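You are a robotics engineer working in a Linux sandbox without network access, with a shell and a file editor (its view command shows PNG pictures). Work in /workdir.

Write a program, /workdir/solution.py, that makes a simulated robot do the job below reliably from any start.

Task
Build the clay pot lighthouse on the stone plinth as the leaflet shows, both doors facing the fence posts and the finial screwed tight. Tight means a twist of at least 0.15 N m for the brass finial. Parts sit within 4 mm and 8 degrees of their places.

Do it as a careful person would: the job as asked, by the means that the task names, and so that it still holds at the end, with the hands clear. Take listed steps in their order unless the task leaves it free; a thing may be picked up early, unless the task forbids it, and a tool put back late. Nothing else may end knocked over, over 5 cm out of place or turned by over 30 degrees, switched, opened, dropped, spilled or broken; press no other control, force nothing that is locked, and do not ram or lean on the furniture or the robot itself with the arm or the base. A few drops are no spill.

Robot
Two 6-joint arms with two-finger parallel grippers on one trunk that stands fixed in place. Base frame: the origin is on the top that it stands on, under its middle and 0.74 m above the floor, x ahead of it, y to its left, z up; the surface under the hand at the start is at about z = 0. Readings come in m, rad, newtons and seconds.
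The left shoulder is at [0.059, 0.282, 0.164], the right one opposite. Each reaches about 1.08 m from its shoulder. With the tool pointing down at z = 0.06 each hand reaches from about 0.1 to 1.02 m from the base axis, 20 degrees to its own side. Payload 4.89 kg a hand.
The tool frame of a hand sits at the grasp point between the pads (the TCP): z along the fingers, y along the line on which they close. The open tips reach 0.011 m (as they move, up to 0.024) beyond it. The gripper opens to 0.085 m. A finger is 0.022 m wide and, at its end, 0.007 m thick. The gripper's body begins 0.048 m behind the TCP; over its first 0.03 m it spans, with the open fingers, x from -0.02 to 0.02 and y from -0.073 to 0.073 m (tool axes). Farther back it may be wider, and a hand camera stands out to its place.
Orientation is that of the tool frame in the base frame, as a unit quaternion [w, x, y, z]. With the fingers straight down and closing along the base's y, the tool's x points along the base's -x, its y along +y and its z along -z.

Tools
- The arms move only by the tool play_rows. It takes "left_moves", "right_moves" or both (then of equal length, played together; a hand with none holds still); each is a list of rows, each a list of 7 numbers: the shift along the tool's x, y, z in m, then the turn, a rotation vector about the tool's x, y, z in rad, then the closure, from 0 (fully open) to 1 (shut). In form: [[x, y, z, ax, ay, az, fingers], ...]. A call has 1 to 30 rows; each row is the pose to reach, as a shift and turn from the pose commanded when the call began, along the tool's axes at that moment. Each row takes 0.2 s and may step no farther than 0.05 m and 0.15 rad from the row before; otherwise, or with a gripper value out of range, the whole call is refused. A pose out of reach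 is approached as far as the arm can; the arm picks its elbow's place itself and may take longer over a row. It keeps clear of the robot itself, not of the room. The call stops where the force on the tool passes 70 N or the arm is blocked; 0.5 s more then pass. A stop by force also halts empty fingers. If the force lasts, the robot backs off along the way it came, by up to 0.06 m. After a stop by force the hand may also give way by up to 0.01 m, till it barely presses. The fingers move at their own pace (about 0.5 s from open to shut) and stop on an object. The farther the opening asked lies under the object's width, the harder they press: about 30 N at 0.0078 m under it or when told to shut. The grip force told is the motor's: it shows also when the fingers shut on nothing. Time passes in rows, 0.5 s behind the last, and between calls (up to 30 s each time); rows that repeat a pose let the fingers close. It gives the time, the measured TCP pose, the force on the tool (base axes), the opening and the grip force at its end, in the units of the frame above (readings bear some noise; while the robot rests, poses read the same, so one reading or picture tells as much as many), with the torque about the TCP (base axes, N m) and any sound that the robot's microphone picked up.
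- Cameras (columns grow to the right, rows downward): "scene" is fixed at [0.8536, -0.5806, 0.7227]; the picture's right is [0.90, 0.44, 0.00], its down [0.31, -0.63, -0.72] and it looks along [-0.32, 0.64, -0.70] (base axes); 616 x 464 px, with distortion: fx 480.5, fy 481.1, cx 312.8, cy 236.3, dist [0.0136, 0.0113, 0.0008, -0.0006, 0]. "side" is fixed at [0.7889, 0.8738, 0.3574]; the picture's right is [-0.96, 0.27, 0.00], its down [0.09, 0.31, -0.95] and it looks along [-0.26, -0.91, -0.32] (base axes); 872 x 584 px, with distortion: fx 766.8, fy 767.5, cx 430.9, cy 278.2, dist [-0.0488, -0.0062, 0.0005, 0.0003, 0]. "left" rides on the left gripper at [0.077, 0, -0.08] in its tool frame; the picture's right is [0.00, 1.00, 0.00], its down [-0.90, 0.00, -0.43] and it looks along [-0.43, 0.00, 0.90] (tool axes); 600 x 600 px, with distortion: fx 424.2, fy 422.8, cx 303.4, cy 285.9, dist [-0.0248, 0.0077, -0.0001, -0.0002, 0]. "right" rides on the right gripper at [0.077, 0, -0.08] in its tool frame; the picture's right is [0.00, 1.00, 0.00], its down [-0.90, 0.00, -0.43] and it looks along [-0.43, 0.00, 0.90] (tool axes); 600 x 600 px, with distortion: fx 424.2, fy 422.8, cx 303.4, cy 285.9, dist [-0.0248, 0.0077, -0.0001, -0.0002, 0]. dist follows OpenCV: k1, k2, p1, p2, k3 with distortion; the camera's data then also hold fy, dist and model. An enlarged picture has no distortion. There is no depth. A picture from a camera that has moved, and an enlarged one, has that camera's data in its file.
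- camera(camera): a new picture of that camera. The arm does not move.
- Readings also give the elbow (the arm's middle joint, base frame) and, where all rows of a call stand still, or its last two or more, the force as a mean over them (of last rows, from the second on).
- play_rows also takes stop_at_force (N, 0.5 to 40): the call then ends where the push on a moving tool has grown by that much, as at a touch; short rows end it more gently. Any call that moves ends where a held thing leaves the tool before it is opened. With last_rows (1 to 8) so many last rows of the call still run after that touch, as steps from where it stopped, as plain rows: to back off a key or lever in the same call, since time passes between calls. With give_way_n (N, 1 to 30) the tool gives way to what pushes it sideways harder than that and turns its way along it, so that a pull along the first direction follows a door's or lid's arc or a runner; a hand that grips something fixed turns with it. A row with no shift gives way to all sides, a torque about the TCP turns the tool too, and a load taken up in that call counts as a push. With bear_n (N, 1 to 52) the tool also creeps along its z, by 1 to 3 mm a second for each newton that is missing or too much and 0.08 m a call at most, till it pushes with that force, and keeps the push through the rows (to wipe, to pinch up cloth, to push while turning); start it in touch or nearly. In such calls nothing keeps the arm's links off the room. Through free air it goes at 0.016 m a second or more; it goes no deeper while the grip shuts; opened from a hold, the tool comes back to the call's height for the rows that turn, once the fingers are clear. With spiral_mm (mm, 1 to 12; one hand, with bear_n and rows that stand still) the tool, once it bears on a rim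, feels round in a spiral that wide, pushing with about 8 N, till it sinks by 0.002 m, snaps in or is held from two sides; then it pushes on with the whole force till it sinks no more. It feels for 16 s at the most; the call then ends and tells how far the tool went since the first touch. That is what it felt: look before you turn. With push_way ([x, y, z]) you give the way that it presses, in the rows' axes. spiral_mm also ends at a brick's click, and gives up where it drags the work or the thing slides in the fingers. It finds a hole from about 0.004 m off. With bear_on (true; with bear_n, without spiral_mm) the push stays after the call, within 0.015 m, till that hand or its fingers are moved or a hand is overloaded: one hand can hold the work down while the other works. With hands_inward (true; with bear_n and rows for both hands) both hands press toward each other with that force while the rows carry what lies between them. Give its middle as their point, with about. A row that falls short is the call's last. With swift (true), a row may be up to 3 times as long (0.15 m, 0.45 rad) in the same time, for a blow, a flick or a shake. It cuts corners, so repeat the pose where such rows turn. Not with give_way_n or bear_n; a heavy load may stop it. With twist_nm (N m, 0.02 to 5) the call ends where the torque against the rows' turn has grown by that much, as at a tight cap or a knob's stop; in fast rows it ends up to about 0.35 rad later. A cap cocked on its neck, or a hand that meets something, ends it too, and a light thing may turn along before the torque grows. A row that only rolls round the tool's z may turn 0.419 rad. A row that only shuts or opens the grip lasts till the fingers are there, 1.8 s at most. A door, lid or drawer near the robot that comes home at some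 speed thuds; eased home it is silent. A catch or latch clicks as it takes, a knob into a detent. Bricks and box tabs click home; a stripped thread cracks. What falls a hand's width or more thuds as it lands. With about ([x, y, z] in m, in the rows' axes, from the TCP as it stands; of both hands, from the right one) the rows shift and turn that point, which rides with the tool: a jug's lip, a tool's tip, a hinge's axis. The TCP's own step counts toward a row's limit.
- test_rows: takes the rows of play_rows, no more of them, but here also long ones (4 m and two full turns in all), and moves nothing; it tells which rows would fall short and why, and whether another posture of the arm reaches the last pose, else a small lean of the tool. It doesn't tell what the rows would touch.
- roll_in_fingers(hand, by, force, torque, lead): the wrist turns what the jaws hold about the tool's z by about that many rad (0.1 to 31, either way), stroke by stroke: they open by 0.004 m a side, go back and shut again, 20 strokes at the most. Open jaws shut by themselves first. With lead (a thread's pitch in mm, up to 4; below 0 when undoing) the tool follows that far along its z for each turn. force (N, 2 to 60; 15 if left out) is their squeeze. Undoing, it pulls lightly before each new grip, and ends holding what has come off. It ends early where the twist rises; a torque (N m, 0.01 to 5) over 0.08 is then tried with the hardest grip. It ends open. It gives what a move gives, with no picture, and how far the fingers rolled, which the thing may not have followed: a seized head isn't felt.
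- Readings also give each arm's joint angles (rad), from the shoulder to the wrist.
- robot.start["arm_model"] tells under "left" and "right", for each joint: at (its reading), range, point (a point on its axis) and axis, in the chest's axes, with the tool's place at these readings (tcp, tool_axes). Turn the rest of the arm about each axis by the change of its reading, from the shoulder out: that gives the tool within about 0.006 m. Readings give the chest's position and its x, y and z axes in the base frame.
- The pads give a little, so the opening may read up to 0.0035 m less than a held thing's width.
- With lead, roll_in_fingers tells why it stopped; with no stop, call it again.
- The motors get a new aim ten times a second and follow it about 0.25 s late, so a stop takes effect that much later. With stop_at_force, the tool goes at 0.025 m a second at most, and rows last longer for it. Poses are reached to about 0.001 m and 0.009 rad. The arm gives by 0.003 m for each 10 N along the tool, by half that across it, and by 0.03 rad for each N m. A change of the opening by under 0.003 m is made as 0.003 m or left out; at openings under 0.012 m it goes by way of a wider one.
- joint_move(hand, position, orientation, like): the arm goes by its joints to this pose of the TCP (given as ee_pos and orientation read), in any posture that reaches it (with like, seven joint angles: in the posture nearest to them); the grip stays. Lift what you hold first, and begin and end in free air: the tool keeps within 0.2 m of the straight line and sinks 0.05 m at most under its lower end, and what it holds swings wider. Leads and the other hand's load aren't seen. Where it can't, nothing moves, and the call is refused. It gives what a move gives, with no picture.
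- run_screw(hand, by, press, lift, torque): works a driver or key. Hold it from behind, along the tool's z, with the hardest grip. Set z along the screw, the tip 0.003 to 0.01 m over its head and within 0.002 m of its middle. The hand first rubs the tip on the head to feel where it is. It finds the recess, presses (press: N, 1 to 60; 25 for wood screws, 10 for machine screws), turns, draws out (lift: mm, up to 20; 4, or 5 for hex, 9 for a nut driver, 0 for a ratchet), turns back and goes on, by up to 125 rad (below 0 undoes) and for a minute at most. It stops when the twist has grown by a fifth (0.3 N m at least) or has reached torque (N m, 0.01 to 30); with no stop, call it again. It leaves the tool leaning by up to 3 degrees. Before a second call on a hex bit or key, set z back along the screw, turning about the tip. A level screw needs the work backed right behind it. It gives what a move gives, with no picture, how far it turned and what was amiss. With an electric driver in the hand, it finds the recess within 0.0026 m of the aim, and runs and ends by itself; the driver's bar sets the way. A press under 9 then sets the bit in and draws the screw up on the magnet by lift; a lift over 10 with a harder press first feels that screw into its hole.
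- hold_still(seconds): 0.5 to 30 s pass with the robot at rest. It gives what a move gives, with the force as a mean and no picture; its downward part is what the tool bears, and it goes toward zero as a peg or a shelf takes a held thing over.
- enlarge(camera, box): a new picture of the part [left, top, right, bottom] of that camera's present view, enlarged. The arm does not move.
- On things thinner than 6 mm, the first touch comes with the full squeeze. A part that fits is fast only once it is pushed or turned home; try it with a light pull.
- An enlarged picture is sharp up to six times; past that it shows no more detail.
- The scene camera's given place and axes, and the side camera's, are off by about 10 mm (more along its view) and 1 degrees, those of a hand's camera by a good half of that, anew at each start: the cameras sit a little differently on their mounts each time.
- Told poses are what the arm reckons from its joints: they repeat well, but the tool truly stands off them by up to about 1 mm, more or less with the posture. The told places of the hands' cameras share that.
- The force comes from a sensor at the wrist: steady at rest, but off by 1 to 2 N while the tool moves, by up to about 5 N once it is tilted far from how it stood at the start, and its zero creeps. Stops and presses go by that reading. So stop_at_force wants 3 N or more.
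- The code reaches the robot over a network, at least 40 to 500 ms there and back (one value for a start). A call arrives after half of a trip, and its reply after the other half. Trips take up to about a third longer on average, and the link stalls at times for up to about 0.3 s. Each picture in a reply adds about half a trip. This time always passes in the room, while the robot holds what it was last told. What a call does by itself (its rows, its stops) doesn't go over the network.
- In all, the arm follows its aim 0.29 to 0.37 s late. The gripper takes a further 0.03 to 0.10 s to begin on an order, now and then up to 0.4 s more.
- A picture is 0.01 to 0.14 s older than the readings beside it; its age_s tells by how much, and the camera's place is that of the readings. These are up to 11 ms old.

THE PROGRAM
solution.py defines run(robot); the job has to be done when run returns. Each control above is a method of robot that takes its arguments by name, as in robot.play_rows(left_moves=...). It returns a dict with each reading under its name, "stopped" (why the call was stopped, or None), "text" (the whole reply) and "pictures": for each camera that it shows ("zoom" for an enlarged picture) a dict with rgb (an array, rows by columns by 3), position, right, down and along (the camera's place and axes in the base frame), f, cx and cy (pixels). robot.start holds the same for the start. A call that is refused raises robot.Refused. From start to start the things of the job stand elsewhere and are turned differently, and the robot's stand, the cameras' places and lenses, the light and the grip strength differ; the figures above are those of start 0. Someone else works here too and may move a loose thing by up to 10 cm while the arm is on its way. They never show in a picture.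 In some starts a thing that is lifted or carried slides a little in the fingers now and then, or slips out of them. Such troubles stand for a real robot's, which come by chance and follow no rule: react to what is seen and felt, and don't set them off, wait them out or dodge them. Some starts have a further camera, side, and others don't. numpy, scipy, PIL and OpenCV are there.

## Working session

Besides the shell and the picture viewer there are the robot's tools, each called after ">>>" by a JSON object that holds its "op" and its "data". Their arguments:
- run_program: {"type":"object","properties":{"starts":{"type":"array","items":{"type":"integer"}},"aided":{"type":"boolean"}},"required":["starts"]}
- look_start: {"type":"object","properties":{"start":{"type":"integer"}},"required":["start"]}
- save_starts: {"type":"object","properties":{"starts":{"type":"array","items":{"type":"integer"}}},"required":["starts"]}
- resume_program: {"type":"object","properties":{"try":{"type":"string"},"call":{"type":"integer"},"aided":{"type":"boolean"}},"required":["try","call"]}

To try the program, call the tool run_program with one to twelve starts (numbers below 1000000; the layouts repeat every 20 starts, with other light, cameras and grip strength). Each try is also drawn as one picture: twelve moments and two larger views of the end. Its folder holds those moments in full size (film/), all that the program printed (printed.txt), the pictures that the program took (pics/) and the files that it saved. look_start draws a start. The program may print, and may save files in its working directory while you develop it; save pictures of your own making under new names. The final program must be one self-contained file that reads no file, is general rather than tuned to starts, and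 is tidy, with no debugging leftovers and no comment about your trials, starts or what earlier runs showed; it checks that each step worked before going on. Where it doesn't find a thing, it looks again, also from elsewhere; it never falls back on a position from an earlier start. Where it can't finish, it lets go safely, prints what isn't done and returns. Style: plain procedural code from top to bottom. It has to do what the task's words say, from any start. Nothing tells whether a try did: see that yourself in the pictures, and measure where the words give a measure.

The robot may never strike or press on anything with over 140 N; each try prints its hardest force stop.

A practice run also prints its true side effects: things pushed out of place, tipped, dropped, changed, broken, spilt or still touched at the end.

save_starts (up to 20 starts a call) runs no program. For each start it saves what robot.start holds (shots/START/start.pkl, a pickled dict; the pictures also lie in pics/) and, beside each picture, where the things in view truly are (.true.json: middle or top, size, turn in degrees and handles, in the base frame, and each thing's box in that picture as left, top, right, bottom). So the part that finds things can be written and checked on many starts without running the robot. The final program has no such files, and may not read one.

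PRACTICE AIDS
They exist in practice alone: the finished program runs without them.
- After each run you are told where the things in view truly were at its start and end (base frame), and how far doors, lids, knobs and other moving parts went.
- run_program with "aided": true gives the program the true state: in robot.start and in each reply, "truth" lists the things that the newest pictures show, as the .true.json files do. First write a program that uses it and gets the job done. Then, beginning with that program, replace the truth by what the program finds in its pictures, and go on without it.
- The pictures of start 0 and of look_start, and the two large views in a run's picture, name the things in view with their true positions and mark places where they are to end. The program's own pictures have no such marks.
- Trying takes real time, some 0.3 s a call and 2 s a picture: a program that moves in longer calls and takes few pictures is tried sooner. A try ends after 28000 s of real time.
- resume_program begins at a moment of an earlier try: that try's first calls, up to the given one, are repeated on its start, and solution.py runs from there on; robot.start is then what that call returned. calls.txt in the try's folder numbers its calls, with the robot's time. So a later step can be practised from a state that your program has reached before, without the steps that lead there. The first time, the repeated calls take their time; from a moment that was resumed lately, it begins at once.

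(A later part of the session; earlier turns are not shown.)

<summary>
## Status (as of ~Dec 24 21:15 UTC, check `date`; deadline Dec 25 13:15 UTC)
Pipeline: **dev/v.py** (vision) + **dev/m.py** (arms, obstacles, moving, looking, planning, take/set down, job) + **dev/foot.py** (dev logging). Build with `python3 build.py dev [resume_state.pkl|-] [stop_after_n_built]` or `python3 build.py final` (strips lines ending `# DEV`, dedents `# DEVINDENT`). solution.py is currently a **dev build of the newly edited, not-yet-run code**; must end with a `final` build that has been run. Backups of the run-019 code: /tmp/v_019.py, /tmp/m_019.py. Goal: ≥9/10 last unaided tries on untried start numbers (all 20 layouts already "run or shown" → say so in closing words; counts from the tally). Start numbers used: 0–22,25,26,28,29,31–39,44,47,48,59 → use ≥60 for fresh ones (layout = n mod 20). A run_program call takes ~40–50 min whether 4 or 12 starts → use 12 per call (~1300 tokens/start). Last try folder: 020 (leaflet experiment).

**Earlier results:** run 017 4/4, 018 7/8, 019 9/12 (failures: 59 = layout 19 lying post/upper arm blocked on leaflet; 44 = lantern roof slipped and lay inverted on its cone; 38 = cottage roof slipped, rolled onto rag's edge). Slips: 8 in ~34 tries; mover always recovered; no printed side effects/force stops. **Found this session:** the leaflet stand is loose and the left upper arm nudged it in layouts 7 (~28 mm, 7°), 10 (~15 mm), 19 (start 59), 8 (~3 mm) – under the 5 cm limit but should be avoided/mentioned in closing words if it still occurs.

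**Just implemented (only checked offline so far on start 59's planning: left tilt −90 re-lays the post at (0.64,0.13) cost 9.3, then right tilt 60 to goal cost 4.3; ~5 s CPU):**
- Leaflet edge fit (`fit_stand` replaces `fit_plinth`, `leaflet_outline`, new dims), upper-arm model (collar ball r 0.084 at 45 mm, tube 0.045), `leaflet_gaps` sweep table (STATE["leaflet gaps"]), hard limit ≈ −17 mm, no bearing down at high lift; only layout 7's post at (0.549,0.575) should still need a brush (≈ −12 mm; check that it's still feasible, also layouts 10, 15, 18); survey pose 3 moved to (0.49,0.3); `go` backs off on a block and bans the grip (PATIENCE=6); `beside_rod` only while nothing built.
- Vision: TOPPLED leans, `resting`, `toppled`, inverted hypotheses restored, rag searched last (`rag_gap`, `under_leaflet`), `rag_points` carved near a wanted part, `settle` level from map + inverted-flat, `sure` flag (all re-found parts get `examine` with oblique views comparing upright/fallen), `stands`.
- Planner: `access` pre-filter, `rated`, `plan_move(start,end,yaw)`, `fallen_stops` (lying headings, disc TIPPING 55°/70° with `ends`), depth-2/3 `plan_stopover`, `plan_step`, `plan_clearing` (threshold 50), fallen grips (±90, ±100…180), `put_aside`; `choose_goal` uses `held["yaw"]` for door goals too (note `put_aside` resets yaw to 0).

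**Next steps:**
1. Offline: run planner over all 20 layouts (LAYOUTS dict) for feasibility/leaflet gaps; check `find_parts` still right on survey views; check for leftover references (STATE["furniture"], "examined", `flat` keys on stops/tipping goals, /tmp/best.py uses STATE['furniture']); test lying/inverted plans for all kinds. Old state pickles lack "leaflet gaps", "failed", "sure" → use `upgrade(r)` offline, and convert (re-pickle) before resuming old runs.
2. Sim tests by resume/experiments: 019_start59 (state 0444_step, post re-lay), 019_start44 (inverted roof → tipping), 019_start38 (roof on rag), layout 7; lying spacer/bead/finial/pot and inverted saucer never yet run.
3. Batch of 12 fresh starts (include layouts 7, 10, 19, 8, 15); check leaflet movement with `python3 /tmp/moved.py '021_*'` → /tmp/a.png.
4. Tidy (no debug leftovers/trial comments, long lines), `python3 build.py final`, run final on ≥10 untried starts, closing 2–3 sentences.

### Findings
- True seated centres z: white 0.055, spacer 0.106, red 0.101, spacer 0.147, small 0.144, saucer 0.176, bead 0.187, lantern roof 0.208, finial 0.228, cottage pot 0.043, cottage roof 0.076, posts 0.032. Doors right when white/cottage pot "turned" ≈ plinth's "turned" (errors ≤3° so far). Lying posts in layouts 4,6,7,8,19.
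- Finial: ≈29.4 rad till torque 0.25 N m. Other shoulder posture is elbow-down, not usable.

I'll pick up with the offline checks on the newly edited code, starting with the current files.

```bash
cd /workdir && ls && wc -l dev/v.py dev/m.py dev/foot.py solution.py && cat dev/v.py
```

```text
build.py
dev
ed.py
exp.sh
mont.py
pics
runs
shots
solution.py
start0
tru.py
   666 dev/v.py
  1213 dev/m.py
    42 dev/foot.py
  1924 solution.py
  3845 total
"""Builds the clay pot lighthouse on its plinth, in the order of the leaflet."""
import functools
import itertools

import cv2
import numpy as np
from scipy.interpolate import RegularGridInterpolator
from scipy.optimize import least_squares
from scipy.spatial import cKDTree
from scipy.spatial.transform import Rotation

# ---------------------------------------------------------------- the kit

RED, YELLOW, BLUE, WHITE, BLACK, CANE, STONE, HOLE, STEEL, PLAIN = range(10)
UP = np.array([0.0, 0.0, 1.0])
HEADINGS = np.arange(12) * np.pi / 6


def lathe(paint, *corners):
    """A turned part from its corners (radius mm, height mm, paint of the face that follows)."""
    corners = np.array(corners, float)
    profile = corners[:, :2] / 1000
    return dict(paint=paint, profile=profile, faces=corners[:-1, 2].astype(int),
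                radius=profile[:, 0].max(), height=profile[:, 1].max())


def pot(body, rim, r_rim, h_rim, r_low, r_top, height):
    ceiling = height - 4.6
    return lathe(body, (5.1, ceiling, HOLE), (r_top - 3, ceiling, HOLE), (r_rim - 4, 0, rim),
                 (r_rim, 0, rim), (r_rim - 0.5, h_rim, rim), (r_low, h_rim + 2.2, body),
                 (r_top, height, body), (5.1, height, HOLE), (5.1, ceiling, HOLE))


def tube(paint, radius, height):
    return lathe(paint, (4.9, 0, paint), (radius, 0, paint), (radius, height - 0.3, paint),
                 (4.9, height, HOLE), (4.9, 0, HOLE))


KINDS = {
    "white pot": pot(WHITE, RED, 38, 12.3, 35.7, 22.7, 66),
    "red pot": pot(RED, WHITE, 33, 10.5, 30.5, 19.6, 55),
    "small pot": pot(WHITE, RED, 29, 9.8, 26.6, 17.0, 51),
    "cottage pot": pot(YELLOW, YELLOW, 26, 8.3, 23.9, 15.1, 42),
    "spacer": tube(CANE, 10.5, 36),
    "bead": tube(YELLOW, 13.9, 26),
    "saucer": lathe(BLACK, (4.9, 0, BLACK), (27.2, 0, BLACK), (27.2, 13.7, BLACK), (23.4, 13.7, BLACK),
                    (23.4, 4.7, BLACK), (4.9, 4.7, PLAIN), (4.9, 0, PLAIN)),
    "lantern roof": lathe(RED, (6, 0, RED), (21, 0, RED), (21, 8, RED), (4.7, 16, HOLE), (4.7, 2, HOLE)),
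    "cottage roof": lathe(BLUE, (0, 0, BLUE), (23.8, 0, BLUE), (23.8, 7.9, BLUE), (0, 24.2, BLUE)),
    "finial": lathe(YELLOW, (0, 0, YELLOW), (12, 0, YELLOW), (12, 12.7, YELLOW), (8.5, 13, YELLOW),
                    (8.5, 18, YELLOW), (4, 22.5, YELLOW), (0, 24, YELLOW)),
    "post": lathe(WHITE, (0, 0, WHITE), (5.7, 0, WHITE), (7, 1.3, WHITE), (7, 40, WHITE), (3, 44, WHITE),
                  (0, 44, WHITE)),
    "rod": lathe(STEEL, (4, 22, STEEL), (4, 223, STEEL), (3.2, 224, STEEL), (0, 224, STEEL)),
    "dowel": lathe(CANE, (4, 22, CANE), (4, 73, CANE), (2, 75, CANE), (0, 75, CANE)),
}
# The angles (degrees) by which parts lean when they have fallen over.
TOPPLED = {kind: (105.5, 180) if "pot" in kind else (90,) for kind in KINDS} | {
    "saucer": (90, 180), "lantern roof": (90, 154, 180), "cottage roof": (90, 146)}
ORDER = ["white pot", "spacer", "red pot", "spacer", "small pot", "saucer", "bead", "lantern roof", "finial",
         "cottage pot", "cottage roof", "post", "post", "post", "post"]

# The plinth's own x runs from the rod toward the fence.
DECK = 0.022
ROD, DOWEL = np.array([-0.025, 0.04, 0.0]), np.array([-0.028, -0.055, 0.0])
PLINTH_HALF = np.array([0.075, 0.1])
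HOLES = np.array([[0.054, across, DECK] for across in (-0.075, -0.025, 0.025, 0.075)])
HOLE_RADIUS, HOLE_DEPTH = 0.0073, 0.012

BOARD_HALF, BOARD_TOP = np.array([0.135, 0.1]), 0.009
LEAFLET_HALF, LEAFLET_FOOT, LEAFLET_LENGTH, LEAFLET_LEAN = 0.2105, 0.0068, 0.3073, np.radians(30.5)

CAMERA_PLACE = np.array([0.077, 0, -0.08])
CAMERA_AXES = np.array([[0, -0.9028, -0.43], [1, 0, 0], [0, -0.43, 0.9028]])
OPEN = 0.085

STATE = {}

# ---------------------------------------------------------------- geometry


def unit(v):
    return v / np.maximum(np.linalg.norm(v, axis=-1, keepdims=True), 1e-12)


def turn(rotvec):
    return Rotation.from_rotvec(rotvec).as_matrix()


def turn_z(angle):
    return turn([0, 0, angle])


def rotvec(R):
    return Rotation.from_matrix(R).as_rotvec()


def ramp(x, middle, half):
    """0 to 1 as x goes from middle - half to middle + half."""
    return np.clip(0.5 + (x - middle) / (2 * half), 0, 1)


def grid(x0, x1, y0, y1, step, z):
    x, y = np.meshgrid(np.arange(x0, x1, step), np.arange(y0, y1, step))
    return np.dstack([x, y, np.full_like(x, z)])


SHEET = turn([0, -LEAFLET_LEAN, 0])


def centre(part):
    return part["p"] + part["R"][:, 2] * KINDS[part["kind"]]["height"] / 2


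def cast(profile, origin, rays):
    """Distance to the first face of a turned part along each ray, and that face (-1 for none)."""
    r0, z0 = profile[:-1].T
    dr, dz = np.diff(profile, axis=0).T
    dz = np.where(abs(dz) < 1e-5, 1e-5, dz)
    e, g = r0 + dr / dz * (origin[2] - z0), dr / dz * rays[:, 2:]
    a = (rays[:, :2] ** 2).sum(1)[:, None] - g * g
    b = (rays[:, :2] @ origin[:2])[:, None] - e * g
    c = origin[:2] @ origin[:2] - e * e
    with np.errstate(all="ignore"):
        t = (-b + np.array([-1, 1])[:, None, None] * np.sqrt(b * b - a * c)) / a
        along = (origin[2] + t * rays[:, 2:] - z0) / dz
        t = np.where((along >= 0) & (along <= 1) & (t > 0), t, np.inf).min(0)
    return t.min(1), np.where(np.isfinite(t.min(1)), t.argmin(1), -1)


def tip_reach(width):
    """How far the finger tips stand beyond the TCP at this opening."""
    return np.sqrt(0.0575 ** 2 - (width / 2 - 0.0055) ** 2) - 0.033


def chain(start, end, count):
    return np.linspace(np.array(start, float), np.array(end, float), count)


def carried(p, R, balls):
    """The middles and radii of balls that ride on a frame."""
    return p[..., None, :] + balls[:, :3] @ np.swapaxes(R, -1, -2), balls[:, 3]


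def finger_balls(width):
    """Balls (x, y, z, radius; tool frame) that fill the fingers and their linkages."""
    y, tip = width / 2, tip_reach(width)
    knuckle, swing = tip - 0.0445, 0.68 - 9.4 * width
    crank = (0.0306 + 0.0317 * np.cos(swing), -0.0835 + 0.0317 * np.sin(swing))
    balls = [chain((x, y + 0.004, tip - 0.004, 0.0046), (x, y + 0.004, tip - 0.034, 0.0046), 6)
             for x in (-0.007, 0, 0.007)]
    for x in (-0.006, 0.006):
        balls.append(chain((x, y + 0.009, knuckle + 0.02, 0.006), (x, y + 0.02, knuckle - 0.004, 0.011), 4))
        balls.append(chain((x, y + 0.024, knuckle - 0.012, 0.01), (x, *crank, 0.011), 4))
    for x in (-0.012, 0, 0.012):
        balls.append(chain((x, y + 0.008, knuckle, 0.008), (x, 0.013, -0.0775, 0.008), 6))
    balls = np.vstack(balls)
    return np.vstack([balls, balls * [1, -1, 1, 1]])


# ---------------------------------------------------------------- pictures


def make_view(picture, hand, tcp, width, other_arm, screens):
    """A picture without distortion, with the camera's place and what may stand before it."""
    rgb, f = picture["rgb"], picture["f"]
    if "dist" in picture:
        lens = np.array([[f, 0, picture["cx"]], [0, picture["fy"], picture["cy"]], [0, 0, 1]])
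        ideal = np.array([[f, 0, picture["cx"]], [0, f, picture["cy"]], [0, 0, 1]])
        rgb = cv2.undistort(rgb, lens, np.array(picture["dist"], float), None, ideal)
    axes = Rotation.from_matrix(np.c_[picture["right"], picture["down"], picture["along"]]).as_matrix()
    tool = Rotation.from_matrix(axes @ CAMERA_AXES.T).as_matrix()
    balls = np.vstack([np.c_[carried(tcp, tool, finger_balls(width))], other_arm])
    view = dict(hand=hand, img=cv2.GaussianBlur(rgb.astype(np.float32), (0, 0), 0.7), f=f,
                c=np.array([picture["cx"], picture["cy"]]), p=tcp + tool @ CAMERA_PLACE, R=axes,
                tool=(tcp, tool), robot=balls, screens=screens)
    mask_robot(view)
    return view


def mask_robot(view):
    view["free"] = np.zeros(view["img"].shape[:2], np.uint8)
    view["free"][6:-6, 6:-6] = 1
    p, R = eye(view)
    middles, radii = view["robot"][:, :3], view["robot"][:, 3]
    for uv, depth, radius in zip(project(view, middles), (middles - p) @ R[:, 2], radii):
        if depth > 2 * radius:
            cv2.circle(view["free"], tuple(int(c) for c in uv), int(1.15 * view["f"] * radius / depth), 0, -1)


def eye(view):
    """The camera's place and axes, corrected for how it sits on its mount."""
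    mount = STATE["mount"][view["hand"]]
    return view["p"] + view["R"] @ mount[3:], view["R"] @ turn(mount[:3])


def project(view, points):
    p, R = eye(view)
    local = (points - p) @ R
    return view["c"] + view["f"] * local[..., :2] / np.maximum(local[..., 2:], 1e-3)


def lookup(image, uv, how=cv2.INTER_LINEAR):
    uv = np.asarray(uv, np.float32)
    return cv2.remap(image, uv, None, how) if uv.ndim == 3 else cv2.remap(image, uv[None], None, how)[0]


def in_view(view, uv):
    return lookup(view["free"], uv, cv2.INTER_NEAREST) > 0


def hues(colours):
    """Redness, yellowness and lightness, all logarithmic."""
    logs = np.log(np.maximum(colours, 0) + 6)
    return np.stack([logs[..., 0] - logs[..., 1], logs[..., 1] - logs[..., 2],
                     np.maximum(logs[..., 0], logs[..., 2])], -1)


def wood_colour(views):
    bench = grid(0.36, 0.68, -0.4, 0.5, 0.005, 0)
    seen = [lookup(v["img"], project(v, bench))[in_view(v, project(v, bench))] for v in views]
    return np.median(hues(np.vstack(seen)), axis=0)


def paints(view, colours):
    """How much each colour looks like each paint, judged against the bench's wood."""
    a, b, light = np.moveaxis(hues(colours) - STATE["wood"][view["hand"]].astype(np.float32), -1, 0)
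    red, blue = ramp(a, 0.45, 0.3), ramp(-a - b, 0.85, 0.25)
    grey = ramp(-a - b, 0.2, 0.17) * (1 - blue)
    return np.stack([red, ramp(b, 0.5, 0.3) * (1 - red), blue, grey * ramp(light, -0.65, 0.25),
                     ramp(-a - b, -0.05, 0.3) * (1 - blue) * ramp(light, -0.5, -0.7),
                     ramp(b, 0.09, 0.08) * ramp(b, 0.8, -0.15) * (1 - red),
                     grey * ramp(light, -1.0, 0.4), 2 * ramp(light, -0.8, -1.1), 0 * a + 1, 0 * a], -1)


def hidden(view, points):
    """Which points the view's screening parts hide or nearly hide."""
    place, behind = eye(view)[0], np.zeros(len(points), bool)
    for part in view["screens"]:
        profile, origin = KINDS[part["kind"]]["profile"], (place - part["p"]) @ part["R"]
        rays = (points - place) @ part["R"]
        behind |= cast(profile + [0.0007, 0], origin, unit(rays))[0] < np.linalg.norm(rays, axis=1) - 0.003
    return behind


def find_edges(view, points, tangents, sides, reach, trust=0.0):
    """Looks across each modelled edge for a step between the paints on its two sides.

    A strong step between other colours counts by the share trust.
    Gives the step's offset in pixels, how clear it is (-1 where hidden), and the offset's
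    derivative by the point's place."""
    p, R = eye(view)
    uv = project(view, points)
    along = unit(project(view, points + 1e-4 * tangents) - uv)
    across = along[:, ::-1] * [-1, 1]
    steps = np.arange(-int(2 * reach) - 4, int(2 * reach) + 5) / 2
    line = uv[:, None] + steps[:, None] * across[:, None]
    colours = sum(lookup(view["img"], line + k * along[:, None], cv2.INTER_CUBIC) for k in (-1, 0, 1)) / 3
    slope = np.linalg.norm(colours[:, 2:] - colours[:, :-2], axis=2)
    before, here, after = slope[:, 2:-4], slope[:, 3:-3], slope[:, 4:-2]
    rows, steps = np.arange(len(uv)), steps[4:-4]
    likeness = paints(view, colours)
    first, second = likeness[rows, :, sides[:, 0]], likeness[rows, :, sides[:, 1]]
    change = first[:, :-8] - first[:, 8:] + second[:, 8:] - second[:, :-8]
    agree = np.where(sides[:, :1] == sides[:, 1:], 0.6 * np.minimum(first[:, :-8], first[:, 8:]),
                     np.clip(change / 0.3, 0, 1))
    agree = np.maximum(agree, trust * ramp(here, 5, 2.5) * np.where(sides[:, :1] == sides[:, 1:], 0.6, 1))
    merit = agree * np.sqrt(here) * ((here >= before) & (here > after)) * np.exp(-(steps / reach) ** 2)
    k = merit.argmax(1)
    a, b, c = before[rows, k], here[rows, k], after[rows, k]
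    offset = steps[k] + np.clip(0.25 * (a - c) / np.minimum(a - 2 * b + c, -1e-6), -0.5, 0.5)
    clear = np.where(in_view(view, uv) & ~hidden(view, points), agree[rows, k] * ramp(b, 3, 2) * (merit[rows, k] > 0), -1)
    local = (points - p) @ R
    pull = view["f"] / local[:, 2:] * np.c_[across, -(across * local[:, :2]).sum(1) / local[:, 2]]
    return offset, clear, pull @ R.T


def edge_weights(offset, clear, reach):
    return 2 * np.sqrt(np.maximum(clear, 0) / (1 + (offset / (0.3 * reach)) ** 2))


# ---------------------------------------------------------------- the parts


def outline(view, part):
    """The edges that a camera sees of a turned part: points, tangents, paints on either side."""
    kind = KINDS[part["kind"]]
    profile = kind["profile"]
    origin = (eye(view)[0] - part["p"]) @ part["R"]
    pixel = np.linalg.norm(origin) / view["f"]
    points, tangents = [], []
    for r, z in np.unique(profile[profile[:, 0] > 0], axis=0):
        angle = np.linspace(0, 2 * np.pi, int(12 + 1200 * r), endpoint=False)
        points.append(np.c_[r * np.cos(angle), r * np.sin(angle), z + 0 * angle])
        tangents.append(np.c_[-np.sin(angle), np.cos(angle), 0 * angle])
    for (r0, z0), (r1, z1) in zip(profile, profile[1:]):
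        if z1 - z0 > 0.003:
            cosine = (r0 + (r1 - r0) / (z1 - z0) * (origin[2] - z0)) / max(np.hypot(*origin[:2]), 1e-6)
            for sign in (-1, 1) if abs(cosine) < 0.98 else ():
                angle = np.arctan2(origin[1], origin[0]) + sign * np.arccos(cosine)
                ends = np.array([[r * np.cos(angle), r * np.sin(angle), z] for r, z in ((r0, z0), (r1, z1))])
                line = np.linspace(*ends, int(4 + 300 * (z1 - z0)))[1:-1]
                points.append(line)
                tangents.append(np.tile(unit(ends[1] - ends[0]), (len(line), 1)))
    points, tangents = np.vstack(points), np.vstack(tangents)
    rays = unit(points - origin)
    seen = cast(profile, origin, rays)[0] > np.linalg.norm(points - origin, axis=1) - 0.001
    seen &= points[:, 2] >= part.get("sunk", -1)
    points, tangents, rays = points[seen], tangents[seen], rays[seen]
    aside = pixel * unit(np.cross(rays, tangents))
    faces = np.stack([cast(profile, origin, unit(points + s * aside - origin))[1] for s in (-2, -0.1, 0.1, 2)], 1)
    colours = np.where(faces < 0, PLAIN, kind["faces"][faces])
    normals = unit(np.diff(profile, axis=0))
    crease = (normals[faces[:, 1]] * normals[faces[:, 2]]).sum(1) < 0.85
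    keep = np.where(colours[:, 1] == colours[:, 2],
                    crease & (colours == colours[:, :1]).all(1) & (colours[:, 0] < HOLE),
                    (colours[:, 0] == colours[:, 1]) & (colours[:, 2] == colours[:, 3]))
    sides = colours[:, 1:3]
    sides[(sides == STEEL).any(1)] = STEEL
    return part["p"] + points[keep] @ part["R"].T, tangents[keep] @ part["R"].T, sides[keep]
< truncated lines 338-382 >
...)
        seen = in_view(view, uv)[..., None].astype(np.float32)
        total, count = total + paints(view, lookup(view["img"], uv)) * seen, count + seen
    return total / np.maximum(count, 1), count[..., 0]


def spots(layers, kind, most):
    """Places where a patch of the part's paint and size shows."""
    found = []
    for height, points, likeness in layers:
        if height < kind["height"] + 0.006:
            size = 0.55 * kind["radius"] / (points[0, 1, 0] - points[0, 0, 0])
            paint = likeness[..., kind["paint"]] - (likeness[..., YELLOW] if kind["paint"] == CANE else 0)
            blob = cv2.GaussianBlur(paint, (0, 0), size) - cv2.GaussianBlur(paint, (0, 0), 2 * size)
            peak = (blob == cv2.dilate(blob, np.ones((7, 7)))) & (blob > 0.08)
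            found += zip(blob[peak], points[peak])
    chosen = []
    for strength, point in sorted(found, key=lambda pair: -pair[0]):
        if len(chosen) < most and all(np.hypot(*(point - other)[:2]) > kind["radius"] + 0.005 for other in chosen):
            chosen.append(point)
    return chosen


def lean(part):
    return np.arccos(np.clip(part["R"][2, 2], -1, 1))


def yaw_of(R):
    return np.arctan2(R[1, 0] - R[0, 1], R[0, 0] + R[1, 1])


def posed(kind, middle, R):
    return dict(kind=kind, R=R, p=np.asarray(middle) - R[:, 2] * KINDS[kind]["height"] / 2)


def resting(kind, point, angle=0.0, heading=0.0):
    """A part that rests with its centre over a point, and leans by an angle toward a heading."""
    radii, heights = KINDS[kind]["profile"].T
    drop = (radii * np.sin(angle) - (heights - KINDS[kind]["height"] / 2) * np.cos(angle)).max()
    return posed(kind, point + drop * UP, turn_z(heading) @ turn([0, angle, 0]))


def toppled(kind, point):
    """All the ways in which a part may have fallen over at a point."""
    return [resting(kind, point, np.radians(angle), heading) for angle in TOPPLED[kind]
            for heading in (HEADINGS if angle < 180 else HEADINGS[:1])]


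def best_scored(fits):
    return max(fits, key=lambda fit: fit["score"])


def best_fit(views, kind, point, fallen):
    """The best pose of such a part about this point, standing or else fallen over."""
    wide, narrow = (0.012, 0.008, 0.005), (0.004, 0.003, 0.002, 0.002)
    ground, height = np.r_[point[:2], DECK if on_deck(point) else BOARD_TOP / 2], KINDS[kind]["height"]
    guesses = toppled(kind, ground) if fallen else [resting(kind, ground)]
    if fallen and height > 3 * KINDS[kind]["radius"]:
        guesses += [dict(guess, p=guess["p"] + 0.3 * height * guess["R"][:, 2]) for guess in guesses]
    tries = [fit_part(views, guess, ties(0.1, 0.01, 0.003), wide) for guess in guesses]
    tries = sorted(tries, key=lambda part: -part["score"])[:3]
    best = best_scored(fit_part(views, part, ties(0.1, 0.01, 0.003), narrow) for part in tries)
    return dict(best, score=best["score"] - 0.1 * fallen)


def apart(one, other):
    room = KINDS[one["kind"]]["radius"] + KINDS[other["kind"]]["radius"]
    return np.linalg.norm(centre(one) - centre(other)) > 0.85 * room


def find_parts(views, wanted, known, area):
    """Finds parts of the wanted kinds (a list) within an area, apart from the known ones.

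    It tries standing parts first, then fallen ones, and the rag last."""
    layers = []
    for height in (0.008, 0.02, 0.035):
        points = grid(*area, 0.002, height)
        points[on_deck(points), 2] += DECK
        layers.append((height, points, paint_map(views, points)[0]))
    kinds = sorted(set(wanted), key=lambda kind: -KINDS[kind]["radius"])
    places = {kind: [point for point in spots(layers, KINDS[kind], 40) if not under_leaflet(point)]
              for kind in kinds}
    found, doubtful = [], []

    def missing(kind):
        return wanted.count(kind) - sum(part["kind"] == kind for part in found)

    def accept(part, least):
        if part["score"] > least and missing(part["kind"]) and all(apart(part, other) for other in known + found):
            found.append(part)

    def vacant(point):
        return all(np.hypot(*(point - centre(part))[:2]) > KINDS[part["kind"]]["radius"] + 0.004
                   for part in known + found)

    for on_rag, fallen, kind in itertools.product((False, True), (False, True), kinds):
        points = [point for point in places[kind] if (rag_gap(point) < 0.005) == on_rag]
        for point in itertools.islice(filter(vacant, points), missing(kind) + (5 if fallen or on_rag else 8)):
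            if not missing(kind):
                break
            part = best_fit(views, kind, point, fallen)
            if not fallen and 0.48 < part["score"] < 0.8:
                part = best_scored([part, best_fit(views, kind, point, True)])
            if part["views"] > 1:
                accept(part, 0.72)
                doubtful.append(dict(part, score=part["score"] - 0.1 * on_rag))
    for part in sorted(doubtful, key=lambda part: -part["score"]):
        accept(part, 0.52)
    return found


def find_door(views, pot):
    """The door's bearing in the pot's own axes and True, or else the least seen bearing and False."""
    (r0, z0), (r1, z1) = KINDS[pot["kind"]]["profile"][5:7]
    bearing = np.radians(np.arange(360))
    rise = np.r_[np.linspace(0.14, 0.38, 5), np.linspace(0.65, 0.85, 5)][:, None]
    outward = np.c_[np.cos(bearing), np.sin(bearing), 0 * bearing]
    wall = outward * (r0 + rise * (r1 - r0))[..., None] + UP * (z0 + rise * (z1 - z0))[..., None]
    wall, normals = pot["p"] + wall @ pot["R"].T, unit(outward + 0.26 * UP) @ pot["R"].T
    dark, sight = np.zeros(360), np.full(360, 1e-4)
    for view in views:
        uv, toward = project(view, wall), eye(view)[0] - wall[0]
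        red = lookup(view["img"], uv)[..., 0] + 1
        facing = np.clip((unit(toward) * normals).sum(1) - 0.1, 0, 1)
        weight = in_view(view, uv).all(0) * (facing ** 2 * 0.4 / np.linalg.norm(toward, axis=1)) ** 2
        dark += weight * ramp(np.median(red[:5], axis=0) / np.median(red[5:], axis=0), 0.65, -0.25)
        sight += weight
    away = abs((np.arange(360)[:, None] - np.arange(360) + 180) % 360 - 180)
    match = (ramp(away, 17, -3) / 34 - ramp(away, 17, 3) * (away < 32) / 28) @ (dark / sight)
    if match.max() > 0.45:
        return bearing[match.argmax()], True
    return bearing[((away < 25) @ np.sqrt(sight)).argmin()], False


# ---------------------------------------------------------------- the plinth and the bench


def match_rectangle(points, level, half, band, yaws, dots=None):
    """Where a rectangle best stands out from its surroundings in a top view: score, middle, yaw."""
    step, size = points[0, 1, 0] - points[0, 0, 0], np.hypot(*half) + band
    size = np.ceil(size / step) * step
    patch = grid(-size, size + step / 2, -size, size + step / 2, step, DECK)
    best = (-np.inf,)
    for yaw in yaws:
        local = patch @ turn_z(yaw)
        out = (abs(local[..., :2]) - half).max(-1)
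        inner, outer = (out < 0) & (out > -band), (out > 0) & (out < band)
        score = cv2.filter2D(level, -1, inner / inner.sum() - outer / outer.sum(), borderType=0)
        if dots is not None:
            holes = np.linalg.norm(local[:, :, None] - HOLES, axis=-1).min(-1) < 0.004
            score += cv2.filter2D(dots, -1, holes / holes.sum(), borderType=0)
        k = np.unravel_index(score.argmax(), score.shape)
        best = max(best, (float(score[k]), tuple(points[k]), yaw))
    return best[0], np.array(best[1]), best[2]


def spot_plinth(view, yaws=np.radians(np.arange(0, 360, 4))):
    """The grey slab with its row of four holes, roughly, in one view."""
    points = grid(0.15, 0.85, -0.4, 0.5, 0.003, DECK)
    uv = project(view, points)
    colours, seen = lookup(view["img"], uv), in_view(view, uv)
    light = hues(colours)[..., 2]
    dark = np.clip(cv2.medianBlur((light * 40).astype(np.uint8), 13) / 40 - light, 0, 0.6)
    dark = cv2.dilate(cv2.GaussianBlur(dark * seen, (0, 0), 1.2), np.ones((3, 3)))
    grey = (paints(view, colours)[..., STONE] - 0.5) * seen
    return match_rectangle(points, grey.astype(float), PLINTH_HALF, 0.02, yaws, dark)


def rectangle(corners):
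    """Points and tangents round a rectangle."""
    sides = list(zip(corners, np.roll(corners, -1, axis=0)))
    return (np.vstack([np.linspace(a, b, 32)[1:-1] for a, b in sides]),
            np.vstack([np.tile(unit(b - a), (30, 1)) for a, b in sides]))


def plinth_outline(view, plinth):
    points, tangents = rectangle(np.c_[[[1, 1], [-1, 1], [-1, -1], [1, -1]] * PLINTH_HALF, np.full(4, DECK)])
    angle = np.arange(16) * np.pi / 8
    ring = np.c_[np.cos(angle), np.sin(angle), 0 * angle]
    points = np.vstack([points] + [hole + HOLE_RADIUS * ring for hole in HOLES])
    tangents = np.vstack([tangents] + [np.cross(ring, UP)] * 4)
    sides = np.array([[STONE, PLAIN]] * 120 + [[STONE, HOLE]] * 64)
    pieces = [(plinth["p"] + points @ plinth["R"].T, tangents @ plinth["R"].T, sides)]
    pieces += [outline(view, peg) for peg in pegs(plinth)]
    return [np.vstack(piece) for piece in zip(*pieces)]


def leaflet_outline(_, leaflet):
    points, tangents = rectangle(np.array([[0, side * LEAFLET_HALF, up] for side, up in (
        (-1, LEAFLET_FOOT), (1, LEAFLET_FOOT), (1, LEAFLET_LENGTH), (-1, LEAFLET_LENGTH))]))
    R = leaflet["R"] @ SHEET
    return leaflet["p"] + points @ R.T, tangents @ R.T, np.array([[STONE, PLAIN]] * 120)


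def pegs(plinth):
    return [dict(kind=kind, p=plinth["p"] + plinth["R"] @ place, R=plinth["R"])
            for kind, place in (("rod", ROD), ("dowel", DOWEL))]


def fit_stand(views, stand, reaches, edges=plinth_outline, with_mount=False):
    """Moves the plinth or the leaflet over the bench, and if asked the camera on its mount,
    till the edges agree in all views."""
    hand = views[0]["hand"]
    give = np.array([0.012] * 3 + [0.008] * 3) if with_mount else np.full(6, 1e-7)
    for reach in reaches:
        rows = [np.diag(np.r_[1 / give, 300, 300, 30])]
        wanted, shares = [np.r_[-with_mount * STATE["mount"][hand] / give, 0, 0, 0]], []
        for view in views:
            p, R = eye(view)
            points, tangents, sides = edges(view, stand)
            offset, clear, pull = find_edges(view, points, tangents, sides, reach)
            weight = edge_weights(offset, clear, reach)
            rows.append(np.c_[-np.cross(points - p, pull) @ R, -pull @ R, pull[:, :2],
                              np.cross(points - stand["p"], pull)[:, 2]] * weight[:, None])
            wanted.append(offset * weight)
            shares.append((clear * (abs(offset) < 0.6 * reach))[(clear >= 0) & (sides[:, 0] == STONE)])
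        step = np.linalg.lstsq(np.vstack(rows), np.concatenate(wanted), rcond=None)[0]
        STATE["mount"][hand] = STATE["mount"][hand] + step[:6]
        shares = np.concatenate(shares)
        stand = dict(p=stand["p"] + [*step[6:8], 0], R=turn_z(step[8]) @ stand["R"],
                     score=float(shares.sum() / max(len(shares), 40)))
    return stand


def calibrate(views):
    """Learns how a hand's camera sits on its mount from its views of the plinth; gives the plinth."""
    hand = views[0]["hand"]
    sightings = [(view, *spot_plinth(view)) for view in views]
    sightings = [(view, score, project(view, middle), middle, yaw) for view, score, middle, yaw in sightings
                 if score > 0.85]
    if len(sightings) < 3:
        return dict(score=0.0)

    def misses(x):
        STATE["mount"][hand] = x[:6]
        pixels = [project(view, np.r_[x[6:], DECK]) - uv for view, _, uv, _, _ in sightings]
        return np.r_[np.concatenate(pixels) / 3, x[:3] / 0.012, x[3:6] / 0.008]

    middle, yaw = max(sightings, key=lambda sighting: sighting[1])[3:]
    x = least_squares(misses, np.r_[np.zeros(6), middle[:2]], loss="soft_l1", x_scale=0.01).x
    STATE["mount"][hand] = x[:6]
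    plinth = dict(p=np.r_[x[6:], 0], R=turn_z(yaw))
    for reaches in ((14, 10, 7), (5, 4, 3, 2, 2)):
        for view in views:
            mask_robot(view)
        plinth = fit_stand(views, plinth, reaches, with_mount=True)
    return plinth


def map_bench(views, plinth):
    """Finds the leaflet's stand, the boards, the rag and the bare wood."""
    points = grid(0.1, 0.85, -0.6, 0.75, 0.003, 0.006)
    likeness, count = paint_map(views, points)
    shades = []
    for view in views:
        uv = project(view, points)
        shade = hues(lookup(view["img"], uv)) - STATE["wood"][view["hand"]]
        shades.append(np.where(in_view(view, uv)[..., None], shade, np.nan))
    shade = np.nan_to_num(np.ma.median(np.ma.masked_invalid(shades), axis=0).filled(-2.0))
    wood = (abs(shade[..., 0]) < 0.13) & (abs(shade[..., 1]) < 0.13) & (shade[..., 2] > -0.55)
    light = np.where(wood, np.clip(shade[..., 2], -0.25, 0.5), -0.05)
    boards = []
    for _ in range(2):
        score, middle, yaw = match_rectangle(points, light, BOARD_HALF, 0.008, np.radians(np.arange(-12, 13)))
        boards.append(dict(p=middle, R=turn_z(yaw), half=BOARD_HALF, top=BOARD_TOP, score=score))
        light[(abs((points - middle) @ turn_z(yaw))[..., :2] < BOARD_HALF + 0.012).all(-1)] = 0
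    rag = cv2.morphologyEx((likeness[..., [RED, YELLOW, CANE]].sum(-1) > 0.6).astype(np.uint8), cv2.MORPH_OPEN,
                           cv2.getStructuringElement(cv2.MORPH_ELLIPSE, (27, 27)))
    rag = points[::2, ::2][cv2.dilate(rag, np.ones((5, 5)))[::2, ::2] > 0]
    STATE.update(boards=boards, rag=rag, bench=points, bare=wood, leaflet=find_leaflet(views, plinth))


def find_leaflet(views, plinth):
    """The middle of the stand's lower front edge: pale paper behind it, wood before and beside it."""
    def sheet(across, up):
        return np.array([[-u * np.sin(LEAFLET_LEAN), a, u * np.cos(LEAFLET_LEAN)] for a in across for u in up])

    span, rise = np.linspace(-0.2, 0.2, 15), np.linspace(0.012, 0.1, 8)
    inside = np.vstack([sheet(span, (0.009, 0.014)), sheet((-0.207, -0.203, 0.203, 0.207), rise)])
    outside = np.vstack([sheet(span, (0.003, -0.002)), sheet((-0.222, -0.217, 0.217, 0.222), rise)])
    best = dict(score=-np.inf)
    places = grid(0.2, 0.45, plinth["p"][1] - 0.12, plinth["p"][1] + 0.12, 0.005, 0).reshape(-1, 1, 3)
    for yaw in np.radians(np.arange(-16, 17, 2)):
        score = sum(sign * paint_map(views, places + probe @ turn_z(yaw).T)[0][..., STONE].mean(1)
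                    for sign, probe in ((1, inside), (-1, outside)))
        if score.max() > best["score"]:
            best = dict(score=score.max(), p=places[score.argmax(), 0], R=turn_z(yaw))
    return fit_stand(views, best, (14, 10, 7, 5, 3, 2), leaflet_outline)


def on_deck(points):
    plinth = STATE["plinth"]["right"]
    return (abs((points - plinth["p"]) @ plinth["R"])[..., :2] < PLINTH_HALF).all(-1)


def under_leaflet(point):
    local = (point - STATE["leaflet"]["p"]) @ STATE["leaflet"]["R"]
    return local[0] < 0 and abs(local[1]) < LEAFLET_HALF


def rag_gap(point):
    return np.hypot(*(STATE["rag"] - point)[:, :2].T).min(initial=1)
```

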